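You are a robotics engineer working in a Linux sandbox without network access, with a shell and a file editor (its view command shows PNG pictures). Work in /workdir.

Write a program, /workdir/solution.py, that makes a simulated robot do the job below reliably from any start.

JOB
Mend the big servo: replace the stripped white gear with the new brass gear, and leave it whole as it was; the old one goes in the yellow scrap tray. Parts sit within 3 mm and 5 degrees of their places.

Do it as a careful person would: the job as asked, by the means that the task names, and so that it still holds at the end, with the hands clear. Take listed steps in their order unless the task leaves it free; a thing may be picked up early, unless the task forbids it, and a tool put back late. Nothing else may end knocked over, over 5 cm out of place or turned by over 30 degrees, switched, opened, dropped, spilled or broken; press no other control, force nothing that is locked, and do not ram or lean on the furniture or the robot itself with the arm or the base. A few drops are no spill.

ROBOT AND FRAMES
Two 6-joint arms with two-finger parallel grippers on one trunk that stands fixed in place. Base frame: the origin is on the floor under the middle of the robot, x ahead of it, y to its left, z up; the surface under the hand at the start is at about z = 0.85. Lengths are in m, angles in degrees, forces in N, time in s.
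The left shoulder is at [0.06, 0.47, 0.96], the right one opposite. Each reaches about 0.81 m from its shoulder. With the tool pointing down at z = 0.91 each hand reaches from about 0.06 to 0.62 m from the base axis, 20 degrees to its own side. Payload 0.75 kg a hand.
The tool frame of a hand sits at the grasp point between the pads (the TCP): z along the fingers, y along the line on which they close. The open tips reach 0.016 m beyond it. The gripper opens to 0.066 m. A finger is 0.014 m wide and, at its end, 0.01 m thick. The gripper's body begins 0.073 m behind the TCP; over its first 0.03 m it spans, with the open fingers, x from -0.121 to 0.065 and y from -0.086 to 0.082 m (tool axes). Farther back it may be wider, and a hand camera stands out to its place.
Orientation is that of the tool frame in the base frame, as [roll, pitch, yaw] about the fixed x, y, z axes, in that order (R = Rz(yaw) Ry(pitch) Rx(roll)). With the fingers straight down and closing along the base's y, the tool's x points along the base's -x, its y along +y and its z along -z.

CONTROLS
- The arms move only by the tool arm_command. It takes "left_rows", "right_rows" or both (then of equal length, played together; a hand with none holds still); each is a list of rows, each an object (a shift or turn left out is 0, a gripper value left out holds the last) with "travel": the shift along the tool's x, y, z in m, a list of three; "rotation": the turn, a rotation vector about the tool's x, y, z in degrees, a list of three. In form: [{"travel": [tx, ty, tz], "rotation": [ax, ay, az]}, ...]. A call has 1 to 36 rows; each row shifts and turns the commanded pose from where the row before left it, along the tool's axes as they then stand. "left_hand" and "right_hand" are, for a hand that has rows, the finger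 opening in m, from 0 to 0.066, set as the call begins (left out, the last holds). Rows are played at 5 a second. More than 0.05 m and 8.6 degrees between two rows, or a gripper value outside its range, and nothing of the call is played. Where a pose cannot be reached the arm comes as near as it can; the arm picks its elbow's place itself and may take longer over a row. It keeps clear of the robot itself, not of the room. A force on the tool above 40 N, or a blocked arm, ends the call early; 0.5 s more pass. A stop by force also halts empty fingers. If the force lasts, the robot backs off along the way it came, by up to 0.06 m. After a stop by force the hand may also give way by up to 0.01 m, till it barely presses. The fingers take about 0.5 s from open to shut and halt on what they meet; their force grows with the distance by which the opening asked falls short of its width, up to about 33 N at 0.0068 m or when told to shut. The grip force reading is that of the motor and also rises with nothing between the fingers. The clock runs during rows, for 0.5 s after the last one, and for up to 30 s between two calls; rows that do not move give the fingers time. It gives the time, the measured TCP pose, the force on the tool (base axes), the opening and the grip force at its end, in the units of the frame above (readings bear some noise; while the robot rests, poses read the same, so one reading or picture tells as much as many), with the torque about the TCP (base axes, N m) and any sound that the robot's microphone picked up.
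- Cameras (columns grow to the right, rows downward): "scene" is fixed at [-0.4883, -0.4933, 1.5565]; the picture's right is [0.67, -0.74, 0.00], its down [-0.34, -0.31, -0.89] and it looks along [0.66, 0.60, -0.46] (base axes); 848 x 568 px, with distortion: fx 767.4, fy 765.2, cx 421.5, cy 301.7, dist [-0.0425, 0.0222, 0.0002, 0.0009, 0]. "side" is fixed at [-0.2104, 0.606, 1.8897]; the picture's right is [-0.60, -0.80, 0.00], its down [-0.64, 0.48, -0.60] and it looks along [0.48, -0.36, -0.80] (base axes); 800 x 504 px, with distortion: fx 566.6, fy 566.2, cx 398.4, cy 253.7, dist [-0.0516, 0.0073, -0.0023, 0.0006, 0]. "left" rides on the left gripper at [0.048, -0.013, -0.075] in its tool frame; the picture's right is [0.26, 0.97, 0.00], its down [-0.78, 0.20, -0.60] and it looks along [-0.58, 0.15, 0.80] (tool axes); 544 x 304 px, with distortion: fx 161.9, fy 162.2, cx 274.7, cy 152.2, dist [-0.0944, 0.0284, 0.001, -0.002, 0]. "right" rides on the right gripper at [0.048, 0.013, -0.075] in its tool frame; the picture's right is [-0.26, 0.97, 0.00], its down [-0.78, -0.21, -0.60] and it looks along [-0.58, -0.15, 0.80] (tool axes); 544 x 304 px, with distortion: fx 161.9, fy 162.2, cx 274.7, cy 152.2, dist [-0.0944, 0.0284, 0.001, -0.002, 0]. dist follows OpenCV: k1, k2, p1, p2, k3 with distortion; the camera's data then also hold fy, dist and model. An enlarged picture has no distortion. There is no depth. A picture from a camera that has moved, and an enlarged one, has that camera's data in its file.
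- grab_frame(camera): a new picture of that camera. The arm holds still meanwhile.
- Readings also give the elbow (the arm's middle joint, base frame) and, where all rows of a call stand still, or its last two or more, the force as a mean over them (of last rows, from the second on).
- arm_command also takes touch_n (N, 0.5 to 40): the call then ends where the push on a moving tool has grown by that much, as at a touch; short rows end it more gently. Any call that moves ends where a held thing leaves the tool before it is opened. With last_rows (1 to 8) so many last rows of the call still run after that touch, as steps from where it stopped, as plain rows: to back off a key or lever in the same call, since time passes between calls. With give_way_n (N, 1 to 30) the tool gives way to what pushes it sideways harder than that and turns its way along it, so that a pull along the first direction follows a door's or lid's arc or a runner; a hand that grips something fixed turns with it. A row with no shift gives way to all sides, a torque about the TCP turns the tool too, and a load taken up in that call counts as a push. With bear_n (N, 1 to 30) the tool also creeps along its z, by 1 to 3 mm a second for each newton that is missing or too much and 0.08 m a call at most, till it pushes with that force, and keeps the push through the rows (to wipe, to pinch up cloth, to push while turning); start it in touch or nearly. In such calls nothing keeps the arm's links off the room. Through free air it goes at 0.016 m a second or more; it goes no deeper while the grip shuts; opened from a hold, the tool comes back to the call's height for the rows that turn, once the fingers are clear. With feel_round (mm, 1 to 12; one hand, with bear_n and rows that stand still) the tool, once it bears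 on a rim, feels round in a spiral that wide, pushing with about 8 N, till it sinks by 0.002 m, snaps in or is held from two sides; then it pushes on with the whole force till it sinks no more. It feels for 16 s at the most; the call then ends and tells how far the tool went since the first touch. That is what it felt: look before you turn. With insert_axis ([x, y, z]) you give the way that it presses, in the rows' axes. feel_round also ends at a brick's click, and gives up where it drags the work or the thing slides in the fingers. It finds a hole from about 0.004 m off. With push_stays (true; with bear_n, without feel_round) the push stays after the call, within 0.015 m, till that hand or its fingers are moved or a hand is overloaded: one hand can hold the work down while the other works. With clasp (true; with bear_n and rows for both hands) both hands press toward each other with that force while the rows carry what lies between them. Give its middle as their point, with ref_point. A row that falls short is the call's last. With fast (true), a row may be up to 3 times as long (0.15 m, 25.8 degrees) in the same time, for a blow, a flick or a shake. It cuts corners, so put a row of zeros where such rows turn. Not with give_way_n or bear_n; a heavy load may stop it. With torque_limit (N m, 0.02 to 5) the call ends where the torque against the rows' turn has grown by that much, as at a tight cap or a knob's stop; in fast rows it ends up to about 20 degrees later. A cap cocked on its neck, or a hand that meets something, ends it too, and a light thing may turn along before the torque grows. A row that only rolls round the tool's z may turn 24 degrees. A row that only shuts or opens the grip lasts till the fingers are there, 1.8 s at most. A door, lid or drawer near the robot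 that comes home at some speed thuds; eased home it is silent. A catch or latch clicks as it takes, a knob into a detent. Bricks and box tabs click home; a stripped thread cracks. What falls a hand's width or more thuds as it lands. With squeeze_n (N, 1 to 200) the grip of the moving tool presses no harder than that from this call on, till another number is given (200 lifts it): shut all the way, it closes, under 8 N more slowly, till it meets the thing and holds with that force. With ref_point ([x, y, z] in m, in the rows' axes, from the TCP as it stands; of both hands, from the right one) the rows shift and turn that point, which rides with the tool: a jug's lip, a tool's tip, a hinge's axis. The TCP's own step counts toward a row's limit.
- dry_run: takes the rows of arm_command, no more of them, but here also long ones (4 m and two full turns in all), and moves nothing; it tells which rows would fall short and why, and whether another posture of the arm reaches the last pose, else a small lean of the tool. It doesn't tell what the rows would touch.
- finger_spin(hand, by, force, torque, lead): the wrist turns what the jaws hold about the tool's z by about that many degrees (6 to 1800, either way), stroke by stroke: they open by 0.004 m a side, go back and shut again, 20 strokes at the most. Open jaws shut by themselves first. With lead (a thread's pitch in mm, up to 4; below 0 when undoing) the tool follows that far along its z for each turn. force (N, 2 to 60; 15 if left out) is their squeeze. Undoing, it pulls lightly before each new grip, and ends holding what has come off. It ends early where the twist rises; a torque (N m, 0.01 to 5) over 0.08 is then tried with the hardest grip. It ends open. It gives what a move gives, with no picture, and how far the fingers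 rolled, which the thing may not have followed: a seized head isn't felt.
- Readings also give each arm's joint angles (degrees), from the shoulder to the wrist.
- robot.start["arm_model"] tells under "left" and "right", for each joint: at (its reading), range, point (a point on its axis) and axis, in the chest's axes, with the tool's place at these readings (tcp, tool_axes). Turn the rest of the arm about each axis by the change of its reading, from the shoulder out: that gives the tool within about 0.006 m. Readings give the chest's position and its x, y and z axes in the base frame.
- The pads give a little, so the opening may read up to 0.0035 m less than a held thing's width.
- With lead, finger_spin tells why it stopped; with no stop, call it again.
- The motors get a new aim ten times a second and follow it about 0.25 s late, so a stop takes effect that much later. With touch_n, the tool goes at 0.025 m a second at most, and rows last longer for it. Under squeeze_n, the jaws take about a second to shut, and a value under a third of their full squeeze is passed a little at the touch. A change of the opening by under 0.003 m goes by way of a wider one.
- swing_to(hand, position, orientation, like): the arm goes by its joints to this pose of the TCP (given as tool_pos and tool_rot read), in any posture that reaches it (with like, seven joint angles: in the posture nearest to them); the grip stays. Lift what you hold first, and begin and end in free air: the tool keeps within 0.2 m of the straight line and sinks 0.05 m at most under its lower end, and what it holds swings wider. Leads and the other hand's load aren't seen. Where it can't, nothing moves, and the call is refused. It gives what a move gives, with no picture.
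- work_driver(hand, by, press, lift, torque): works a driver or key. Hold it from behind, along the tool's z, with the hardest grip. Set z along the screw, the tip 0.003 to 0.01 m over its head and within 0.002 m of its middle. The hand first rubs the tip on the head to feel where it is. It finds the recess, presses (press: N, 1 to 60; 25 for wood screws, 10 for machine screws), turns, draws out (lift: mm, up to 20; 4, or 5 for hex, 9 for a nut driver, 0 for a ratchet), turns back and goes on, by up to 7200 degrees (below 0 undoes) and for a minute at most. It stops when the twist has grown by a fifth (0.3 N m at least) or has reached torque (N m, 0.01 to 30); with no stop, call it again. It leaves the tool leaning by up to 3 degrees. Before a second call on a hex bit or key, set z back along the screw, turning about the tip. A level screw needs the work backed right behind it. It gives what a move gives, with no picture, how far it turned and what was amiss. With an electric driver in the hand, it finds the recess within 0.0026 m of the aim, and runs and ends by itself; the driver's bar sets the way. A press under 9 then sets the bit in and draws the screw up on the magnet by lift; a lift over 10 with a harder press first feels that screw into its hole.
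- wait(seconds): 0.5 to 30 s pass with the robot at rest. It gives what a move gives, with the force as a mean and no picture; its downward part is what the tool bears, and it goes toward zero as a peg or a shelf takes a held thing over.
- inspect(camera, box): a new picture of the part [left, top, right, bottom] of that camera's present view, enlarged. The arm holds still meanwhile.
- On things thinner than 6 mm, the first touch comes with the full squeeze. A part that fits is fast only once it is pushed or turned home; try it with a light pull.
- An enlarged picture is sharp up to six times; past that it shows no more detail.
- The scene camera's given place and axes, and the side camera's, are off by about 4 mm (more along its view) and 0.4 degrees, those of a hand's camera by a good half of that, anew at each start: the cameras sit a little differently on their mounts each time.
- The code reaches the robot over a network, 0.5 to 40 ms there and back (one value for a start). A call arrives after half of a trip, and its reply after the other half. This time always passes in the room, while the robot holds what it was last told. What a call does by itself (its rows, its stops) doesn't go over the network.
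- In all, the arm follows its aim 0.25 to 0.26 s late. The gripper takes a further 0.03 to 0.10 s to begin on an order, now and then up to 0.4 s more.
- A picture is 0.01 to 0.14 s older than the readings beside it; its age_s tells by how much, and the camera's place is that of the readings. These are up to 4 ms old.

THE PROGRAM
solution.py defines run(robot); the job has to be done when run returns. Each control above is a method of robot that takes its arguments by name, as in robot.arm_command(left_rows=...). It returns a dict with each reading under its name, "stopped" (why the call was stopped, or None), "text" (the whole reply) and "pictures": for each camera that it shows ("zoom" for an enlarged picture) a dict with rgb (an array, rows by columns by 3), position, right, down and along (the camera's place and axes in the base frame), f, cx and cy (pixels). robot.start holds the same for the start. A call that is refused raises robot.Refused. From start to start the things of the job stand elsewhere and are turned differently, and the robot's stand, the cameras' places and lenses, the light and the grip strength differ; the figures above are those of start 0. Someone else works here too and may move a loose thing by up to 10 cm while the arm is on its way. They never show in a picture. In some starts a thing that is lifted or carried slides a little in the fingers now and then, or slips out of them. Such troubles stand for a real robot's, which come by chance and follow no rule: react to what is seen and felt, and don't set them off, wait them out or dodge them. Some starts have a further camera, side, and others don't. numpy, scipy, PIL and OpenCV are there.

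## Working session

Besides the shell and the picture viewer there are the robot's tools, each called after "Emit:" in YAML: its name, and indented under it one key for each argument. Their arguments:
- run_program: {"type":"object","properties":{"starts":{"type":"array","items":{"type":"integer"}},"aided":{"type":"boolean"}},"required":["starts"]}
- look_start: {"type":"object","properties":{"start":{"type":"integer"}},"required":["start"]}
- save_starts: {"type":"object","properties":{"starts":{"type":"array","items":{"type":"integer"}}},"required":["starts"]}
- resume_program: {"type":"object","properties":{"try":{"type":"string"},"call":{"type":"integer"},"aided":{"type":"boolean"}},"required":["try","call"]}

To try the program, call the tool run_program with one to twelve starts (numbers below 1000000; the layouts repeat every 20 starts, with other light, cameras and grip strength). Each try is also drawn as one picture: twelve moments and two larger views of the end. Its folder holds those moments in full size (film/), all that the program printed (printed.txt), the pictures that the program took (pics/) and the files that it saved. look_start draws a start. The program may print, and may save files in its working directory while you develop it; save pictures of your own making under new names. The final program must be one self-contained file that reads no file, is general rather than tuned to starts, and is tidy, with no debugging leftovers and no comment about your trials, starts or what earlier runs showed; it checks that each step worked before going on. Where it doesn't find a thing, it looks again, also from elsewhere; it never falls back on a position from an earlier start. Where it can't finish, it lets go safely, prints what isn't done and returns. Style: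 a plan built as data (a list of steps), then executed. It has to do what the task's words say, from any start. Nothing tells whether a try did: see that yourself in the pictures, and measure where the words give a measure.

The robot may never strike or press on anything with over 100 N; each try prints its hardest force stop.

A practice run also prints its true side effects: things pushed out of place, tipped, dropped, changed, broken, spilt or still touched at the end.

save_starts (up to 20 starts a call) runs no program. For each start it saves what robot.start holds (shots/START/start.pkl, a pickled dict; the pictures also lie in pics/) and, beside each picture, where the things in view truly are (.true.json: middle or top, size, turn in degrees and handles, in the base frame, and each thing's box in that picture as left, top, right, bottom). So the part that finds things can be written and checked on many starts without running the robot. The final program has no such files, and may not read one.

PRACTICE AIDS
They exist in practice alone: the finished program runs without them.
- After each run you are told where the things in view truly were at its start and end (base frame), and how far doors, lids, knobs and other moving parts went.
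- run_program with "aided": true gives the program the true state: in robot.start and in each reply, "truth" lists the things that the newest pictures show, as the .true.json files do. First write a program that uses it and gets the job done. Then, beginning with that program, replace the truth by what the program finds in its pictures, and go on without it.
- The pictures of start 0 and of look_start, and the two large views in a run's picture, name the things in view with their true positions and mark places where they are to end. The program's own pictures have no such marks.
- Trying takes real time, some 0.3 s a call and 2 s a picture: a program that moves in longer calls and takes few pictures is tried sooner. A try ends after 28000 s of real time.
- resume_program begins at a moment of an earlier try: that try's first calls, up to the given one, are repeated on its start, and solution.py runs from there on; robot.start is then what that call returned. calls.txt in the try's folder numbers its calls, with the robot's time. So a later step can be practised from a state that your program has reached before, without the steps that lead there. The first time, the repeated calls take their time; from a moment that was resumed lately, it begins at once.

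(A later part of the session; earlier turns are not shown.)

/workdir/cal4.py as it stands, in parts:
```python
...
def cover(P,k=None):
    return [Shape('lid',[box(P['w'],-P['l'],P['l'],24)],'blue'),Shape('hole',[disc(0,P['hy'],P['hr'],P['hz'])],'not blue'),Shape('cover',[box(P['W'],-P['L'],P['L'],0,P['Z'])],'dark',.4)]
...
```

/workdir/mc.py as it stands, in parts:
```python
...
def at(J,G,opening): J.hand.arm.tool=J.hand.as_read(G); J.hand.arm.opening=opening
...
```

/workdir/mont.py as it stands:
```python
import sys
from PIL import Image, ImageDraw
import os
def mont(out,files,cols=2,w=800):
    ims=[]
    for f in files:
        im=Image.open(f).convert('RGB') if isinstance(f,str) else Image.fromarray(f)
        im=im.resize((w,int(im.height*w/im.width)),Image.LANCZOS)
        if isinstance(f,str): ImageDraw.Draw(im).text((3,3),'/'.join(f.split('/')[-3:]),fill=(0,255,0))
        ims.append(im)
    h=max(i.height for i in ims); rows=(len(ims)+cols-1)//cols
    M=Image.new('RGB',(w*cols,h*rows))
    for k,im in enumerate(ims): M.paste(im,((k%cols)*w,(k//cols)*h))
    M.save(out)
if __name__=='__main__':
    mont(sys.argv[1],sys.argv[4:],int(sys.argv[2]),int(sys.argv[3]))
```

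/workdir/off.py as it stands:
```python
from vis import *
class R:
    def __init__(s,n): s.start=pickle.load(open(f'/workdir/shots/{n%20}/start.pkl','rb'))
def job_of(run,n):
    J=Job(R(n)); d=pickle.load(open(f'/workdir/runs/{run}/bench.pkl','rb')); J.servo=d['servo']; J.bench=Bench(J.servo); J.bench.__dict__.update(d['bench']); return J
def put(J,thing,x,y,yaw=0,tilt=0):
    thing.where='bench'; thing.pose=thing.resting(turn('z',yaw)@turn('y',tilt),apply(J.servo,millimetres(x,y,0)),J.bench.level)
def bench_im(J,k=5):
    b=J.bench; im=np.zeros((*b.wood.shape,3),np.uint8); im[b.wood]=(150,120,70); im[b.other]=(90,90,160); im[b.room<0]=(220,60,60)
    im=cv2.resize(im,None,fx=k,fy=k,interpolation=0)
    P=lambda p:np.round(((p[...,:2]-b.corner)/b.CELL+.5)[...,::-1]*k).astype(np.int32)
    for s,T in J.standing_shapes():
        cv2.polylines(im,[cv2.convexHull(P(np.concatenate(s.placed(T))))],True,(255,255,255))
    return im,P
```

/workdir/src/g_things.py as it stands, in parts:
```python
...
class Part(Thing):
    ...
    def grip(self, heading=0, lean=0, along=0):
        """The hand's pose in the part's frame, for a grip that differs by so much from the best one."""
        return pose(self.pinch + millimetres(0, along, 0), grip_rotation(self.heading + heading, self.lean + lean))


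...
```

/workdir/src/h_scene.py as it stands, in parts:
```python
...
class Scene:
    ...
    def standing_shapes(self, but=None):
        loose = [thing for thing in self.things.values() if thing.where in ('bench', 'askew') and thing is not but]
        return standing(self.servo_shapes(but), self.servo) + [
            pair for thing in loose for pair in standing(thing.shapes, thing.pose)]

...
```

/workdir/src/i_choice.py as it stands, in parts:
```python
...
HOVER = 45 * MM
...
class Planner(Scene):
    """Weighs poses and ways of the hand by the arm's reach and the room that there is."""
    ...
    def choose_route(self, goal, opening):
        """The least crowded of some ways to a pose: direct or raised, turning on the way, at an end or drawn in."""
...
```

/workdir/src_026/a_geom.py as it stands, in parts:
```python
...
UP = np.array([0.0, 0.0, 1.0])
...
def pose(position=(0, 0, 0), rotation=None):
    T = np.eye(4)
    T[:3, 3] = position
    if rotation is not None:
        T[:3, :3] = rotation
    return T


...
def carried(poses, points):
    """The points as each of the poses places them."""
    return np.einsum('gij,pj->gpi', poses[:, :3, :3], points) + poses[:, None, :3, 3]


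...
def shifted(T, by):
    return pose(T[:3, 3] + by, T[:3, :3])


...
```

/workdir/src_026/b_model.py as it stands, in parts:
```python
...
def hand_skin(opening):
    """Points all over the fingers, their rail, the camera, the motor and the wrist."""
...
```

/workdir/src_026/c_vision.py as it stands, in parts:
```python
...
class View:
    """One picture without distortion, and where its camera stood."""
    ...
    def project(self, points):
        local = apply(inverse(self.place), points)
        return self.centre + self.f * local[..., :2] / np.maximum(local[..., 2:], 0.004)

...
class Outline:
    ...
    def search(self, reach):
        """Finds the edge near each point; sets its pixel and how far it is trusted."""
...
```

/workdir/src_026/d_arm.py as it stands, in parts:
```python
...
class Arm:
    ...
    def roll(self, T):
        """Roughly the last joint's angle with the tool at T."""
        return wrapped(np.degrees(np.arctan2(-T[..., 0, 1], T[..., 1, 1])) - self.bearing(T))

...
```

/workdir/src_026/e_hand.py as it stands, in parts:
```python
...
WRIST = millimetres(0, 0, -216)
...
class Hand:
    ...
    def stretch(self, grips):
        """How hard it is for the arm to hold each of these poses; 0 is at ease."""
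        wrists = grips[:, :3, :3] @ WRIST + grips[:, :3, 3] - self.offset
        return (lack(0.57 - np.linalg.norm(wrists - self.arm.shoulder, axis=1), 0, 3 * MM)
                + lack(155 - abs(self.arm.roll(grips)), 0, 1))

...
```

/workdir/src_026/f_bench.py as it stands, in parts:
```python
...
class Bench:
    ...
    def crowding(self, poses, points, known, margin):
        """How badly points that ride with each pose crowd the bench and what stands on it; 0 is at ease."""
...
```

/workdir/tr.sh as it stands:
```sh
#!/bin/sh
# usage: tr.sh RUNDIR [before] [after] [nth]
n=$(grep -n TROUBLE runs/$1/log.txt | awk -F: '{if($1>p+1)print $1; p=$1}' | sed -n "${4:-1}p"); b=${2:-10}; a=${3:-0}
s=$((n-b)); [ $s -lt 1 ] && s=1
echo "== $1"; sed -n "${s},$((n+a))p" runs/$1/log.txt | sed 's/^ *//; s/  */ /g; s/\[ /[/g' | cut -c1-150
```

View /workdir/v/a.png

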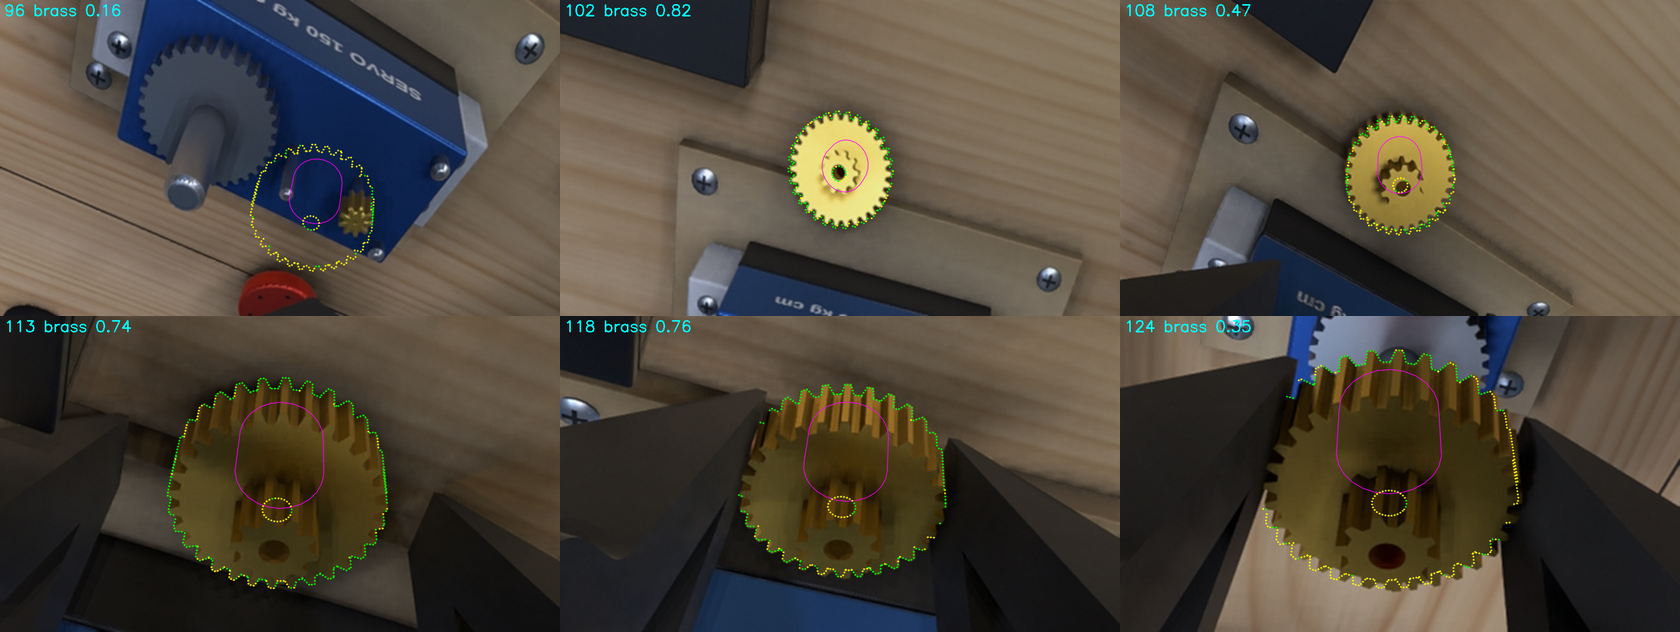

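```bash
cd /workdir && cat > rt.py <<'E'
from mc import *
J=job_of('027_start103',103); put(J,J.horn,86.5,49.8,90); J.white.where='tray'; J.brass.where='servo'; put(J,J.tray,-10,-230,0)
at(J,shifted(J.servo@J.cover.grip(),UP*.04),.053)
goal=shifted(J.horn.pose@J.horn.grip(),UP*HOVER)
R_=[]
def easiest(o,c,limit=0): R_.extend(o); return o[int(np.argmin(c))]
Planner.choose_route.__globals__['easiest']=easiest
J.choose_route(goal,.053)
for i,r in enumerate(R_):
    pts=hand_skin(.053); w=r[:,:3,:3]@WRIST+r[:,:3,3]
    d=np.linalg.norm(w-J.hand.arm.shoulder,axis=1)
    print(i,len(r),'stretch %.0f'%J.hand.stretch(r).sum(),'dmax %.3f rollmax %.0f'%(d.max(),abs(J.hand.arm.roll(r)).max()),'crowd %.0f'%J.bench.crowding(r,pts,J.standing_shapes(),.014).sum(),'room %.0f'%(J.bench.at(J.bench.room,carried(r,pts)).min()*1000))
im,P=bench_im(J,4); cv2.imwrite('v/a.png',im[::-1,::-1,::-1])
E
python3 rt.py; ./tr.sh 027_start103 8 0 | grep '~'
```

```text
0 46 stretch 1104 dmax 0.597 rollmax 141 crowd 2217 room -15
1 52 stretch 1339 dmax 0.599 rollmax 141 crowd 1048 room -5
2 52 stretch 1623 dmax 0.602 rollmax 141 crowd 5790 room -46
3 60 stretch 0 dmax 0.568 rollmax 147 crowd 3684 room -5
4 67 stretch 0 dmax 0.538 rollmax 154 crowd 4614 room -5
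5 49 stretch 2084 dmax 0.605 rollmax 141 crowd 890 room -15
6 55 stretch 1339 dmax 0.599 rollmax 141 crowd 1014 room -5
7 55 stretch 4152 dmax 0.615 rollmax 141 crowd 5592 room -46
8 62 stretch 0 dmax 0.568 rollmax 147 crowd 3580 room -5
9 69 stretch 0 dmax 0.553 rollmax 154 crowd 3992 room -5
10 46 stretch 1104 dmax 0.597 rollmax 141 crowd 2217 room -15
11 52 stretch 1339 dmax 0.599 rollmax 141 crowd 1048 room -5
12 52 stretch 1623 dmax 0.602 rollmax 141 crowd 5790 room -46
13 60 stretch 0 dmax 0.568 rollmax 147 crowd 3684 room -5
14 67 stretch 0 dmax 0.538 rollmax 154 crowd 4614 room -5
15 49 stretch 2084 dmax 0.605 rollmax 141 crowd 890 room -15
16 55 stretch 1339 dmax 0.599 rollmax 141 crowd 1014 room -5
17 55 stretch 4152 dmax 0.615 rollmax 141 crowd 5592 room -46
18 62 stretch 0 dmax 0.568 rollmax 147 crowd 3580 room -5
19 69 stretch 0 dmax 0.553 rollmax 154 crowd 3992 room -5
```

View /workdir/runs/027_start103/film.png

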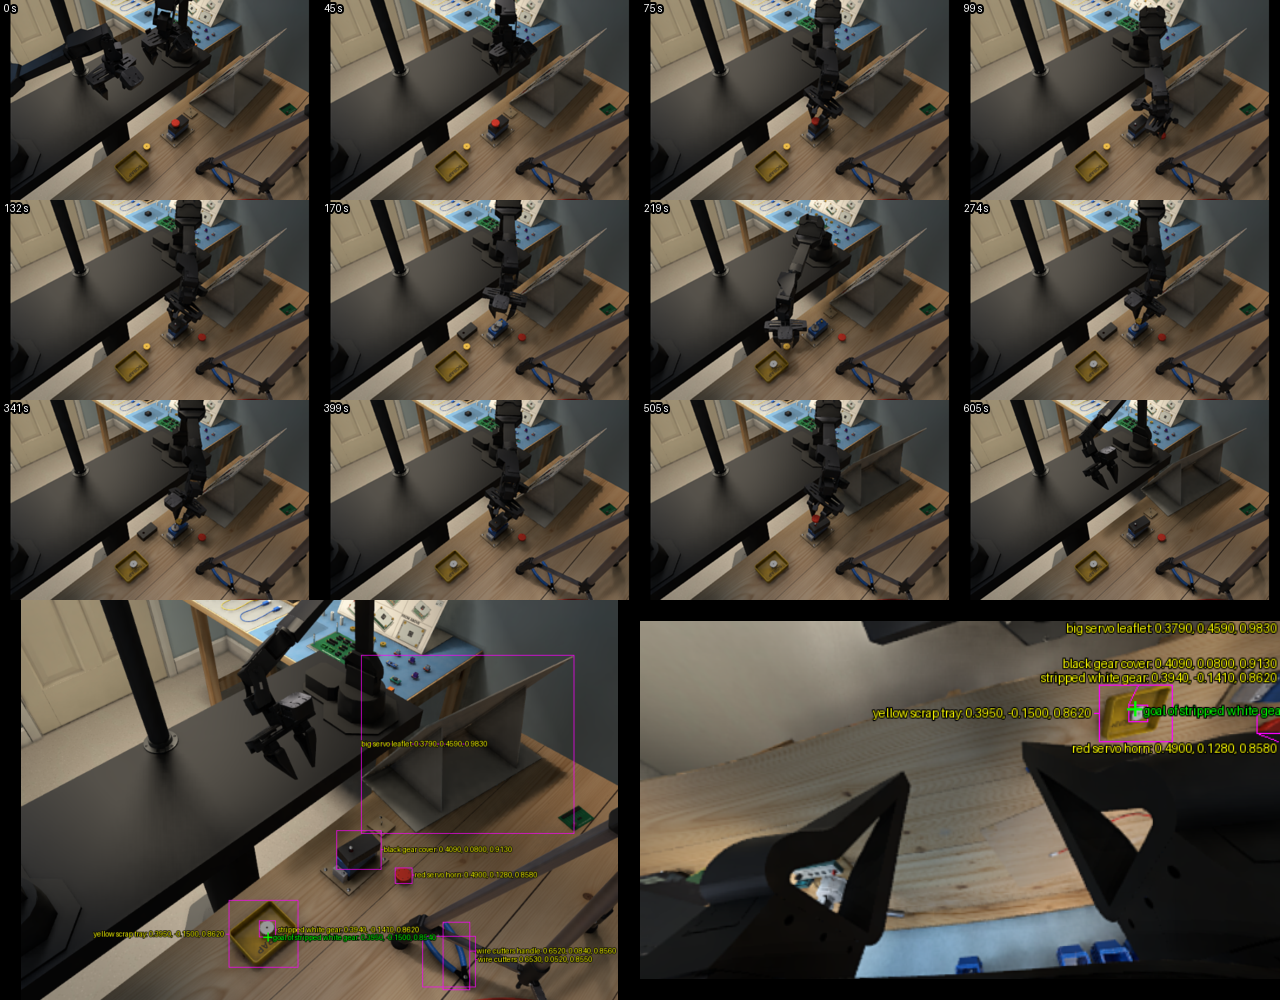

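```bash
cd /workdir && python3 - <<'E'
from mc import *
ims=[]
for run,n in (('027_start103',103),('027_start123',123),('027_start115',115),('027_start117',117)):
    J=job_of(run,n); im,P=bench_im(J,3); ims.append(np.ascontiguousarray(im[::-1,::-1]))
mont('v/a.png',ims,4,420)
E
```

```text
(no output)
```

View /workdir/v/a.png

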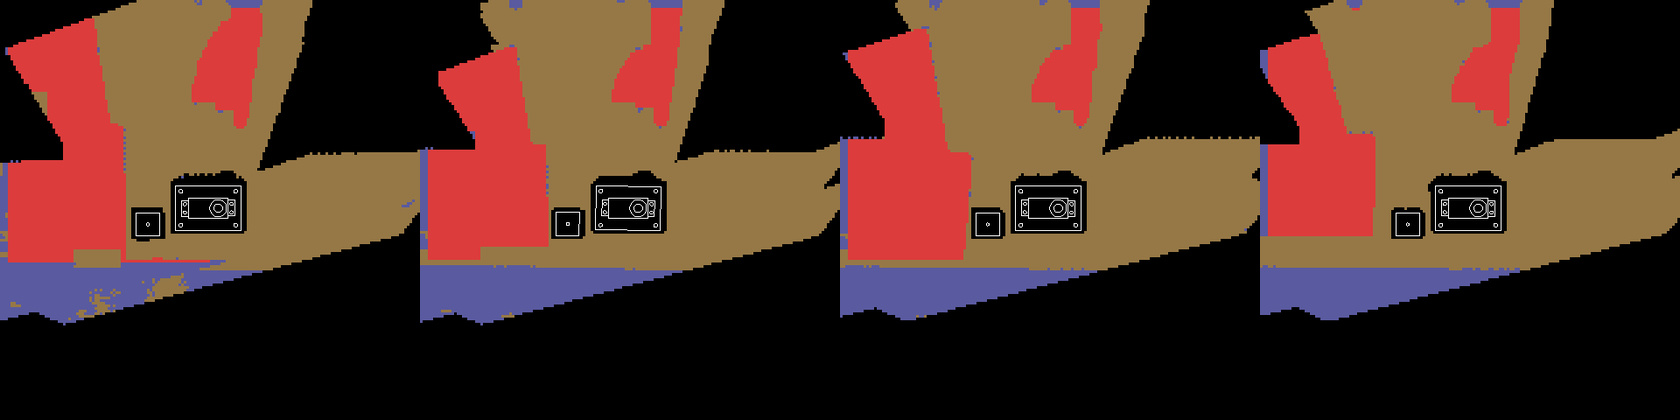

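```bash
cd /workdir && python3 - <<'E'
import glob
for d in sorted(glob.glob('runs/027_*')):
    L=open(d+'/log.txt').read().split('\n'); prev=''
    for i,l in enumerate(L):
        if '> travel' in l:
            c=L[i+1].split(); s=' '.join(l.split()[2:-1]).replace('[ ','[')
            if int(c[1])>200 and '103' not in d: print(d[-3:],i+1,prev,'->',s,c[1],c[2], [x.strip()[:32] for x in L[i+2:i+4] if 'miss' in x])
            prev=s
E
```

```text
109 102 [-85.2 70.2 -8.8] h90 l10 -> [0.0 -12.0 57.0] h-90 l10 0.0534 255 #10/20 ['~ miss [ 0.9 -0.8 -0.8] dz67 sag']
109 346 [-84.2 -35.7 8.3] h-90 l11 0.0534 -> [0.2 13.6 58.7] h-90 l10 239 #15/20 ['~ miss [-1.1  1.1  4.6] dz68 sag']
109 443 [-84.9 70.7 2.1] h90 l10 0.0465 -> [0.3 -18.6 53.9] h-90 l10 205 #10/20 ['~ miss [ 2.0  0.9  4.5] dz66 sag']
115 103 [84.1 30.0 -8.2] h0 l10 -> [0.0 -12.0 57.0] h-90 l10 0.0534 2423 #14/20 ['~ miss [  0.4   0.2  11.6] dz53 ']
117 103 [85.2 80.4 -6.7] h60 l10 -> [0.0 -12.0 57.0] h-90 l10 0.0534 1843 #0/20 ['~ miss [ 1.6  0.4  3.2] dz63 sag']
117 428 [84.8 80.0 2.1] h60 l10 0.0465 -> [0.2 -18.7 55.3] h-90 l10 2690 #5/20 ['~ miss [ 1.3  0.8 -0.2] dz71 sag']
118 459 [99.5 -120.3 7.9] h-101 l10 0.0534 -> [0.1 12.9 57.6] h-90 l10 293 #13/20 ['~ miss [-3.2  0.1  2.1] dz69 sag']
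129 104 [-85.4 70.4 -5.6] h120 l10 -> [0.0 -12.0 57.0] h-90 l10 0.0534 346 #10/20 ['~ miss [ 1.5  1.0  6.4] dz65 sag']
129 367 [-86.5 -31.9 8.0] h-90 l11 0.0534 -> [0.1 12.5 61.1] h-90 l11 239 #15/20 ['~ miss [-3.3  1.7  2.1] dz69 sag']
129 433 [-84.3 68.6 2.0] h120 l10 0.0465 -> [0.4 -19.9 54.1] h-78 l10 328 #10/20 ['~ miss [-0.4  1.6  5.3] dz69 sag']
135 100 [85.0 30.0 -9.0] h0 l10 -> [0.0 -12.0 57.0] h-90 l10 0.0534 2293 #12/20 ['~ miss [ 1.2  0.3  2.0] dz65 sag']
135 343 [-73.6 -112.4 7.4] h-90 l10 0.0534 -> [0.1 13.2 60.7] h-90 l10 269 #10/20 ['~ miss [ 0.9 -0.5 -2.0] dz74 sag']
135 434 [85.9 30.0 2.0] h-0 l10 0.0465 -> [0.1 -18.8 53.7] h-90 l10 2095 #14/20 ['~ miss [-1.0  1.2  9.2] dz66 sag']
```

```bash
cd /workdir
python3 - <<'E'
from vis import *
import re
R=[];P=[]
for f in glob.glob('runs/02[67]*/log.txt'):
    L=open(f).read().split('\n')
    for i,l in enumerate(L):
        if '> travel' in l:
            for k in L[i+1:i+6]:
                m=re.search(r'servo (0\.[7-9]\d) .* d \[(.*?)\] \[(.*?)\]',k)
                if m: P.append(np.array(m[2].split(),float)); R.append(np.array(m[3].split(),float)); break
R=np.array(R);P=np.array(P); print(len(R),'tilt pct',np.percentile(np.hypot(*R.T[:2]),[50,90,99]),'z',np.percentile(abs(P[:,2]),[50,90,99]),'xy',np.percentile(np.hypot(*P.T[:2]),[50,90,99]))
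s=pickle.load(open('shots/1/start.pkl','rb')); ims=[]
for name in ('side','scene'):
    if name not in s['pictures']: continue
    v=View(s['pictures'][name]); im=np.ascontiguousarray(np.clip(v.rgb*1.5,0,255).astype(np.uint8))
    for x,c in ((.12,(255,0,0)),(.16,(0,255,0)),(.2,(0,255,255))):
        for y in np.arange(-.6,.61,.05):
            cv2.circle(im,tuple(np.round(v.project(np.array([x,y,.89]))).astype(int)),2,c,-1)
    ims.append(im)
mont('v/a.png',ims,2,800)
E
```

```text
308 tilt pct [ 0.73  1.85  4.36] z [ 1.20  4.00  7.39] xy [  2.75   7.91  20.82]
```

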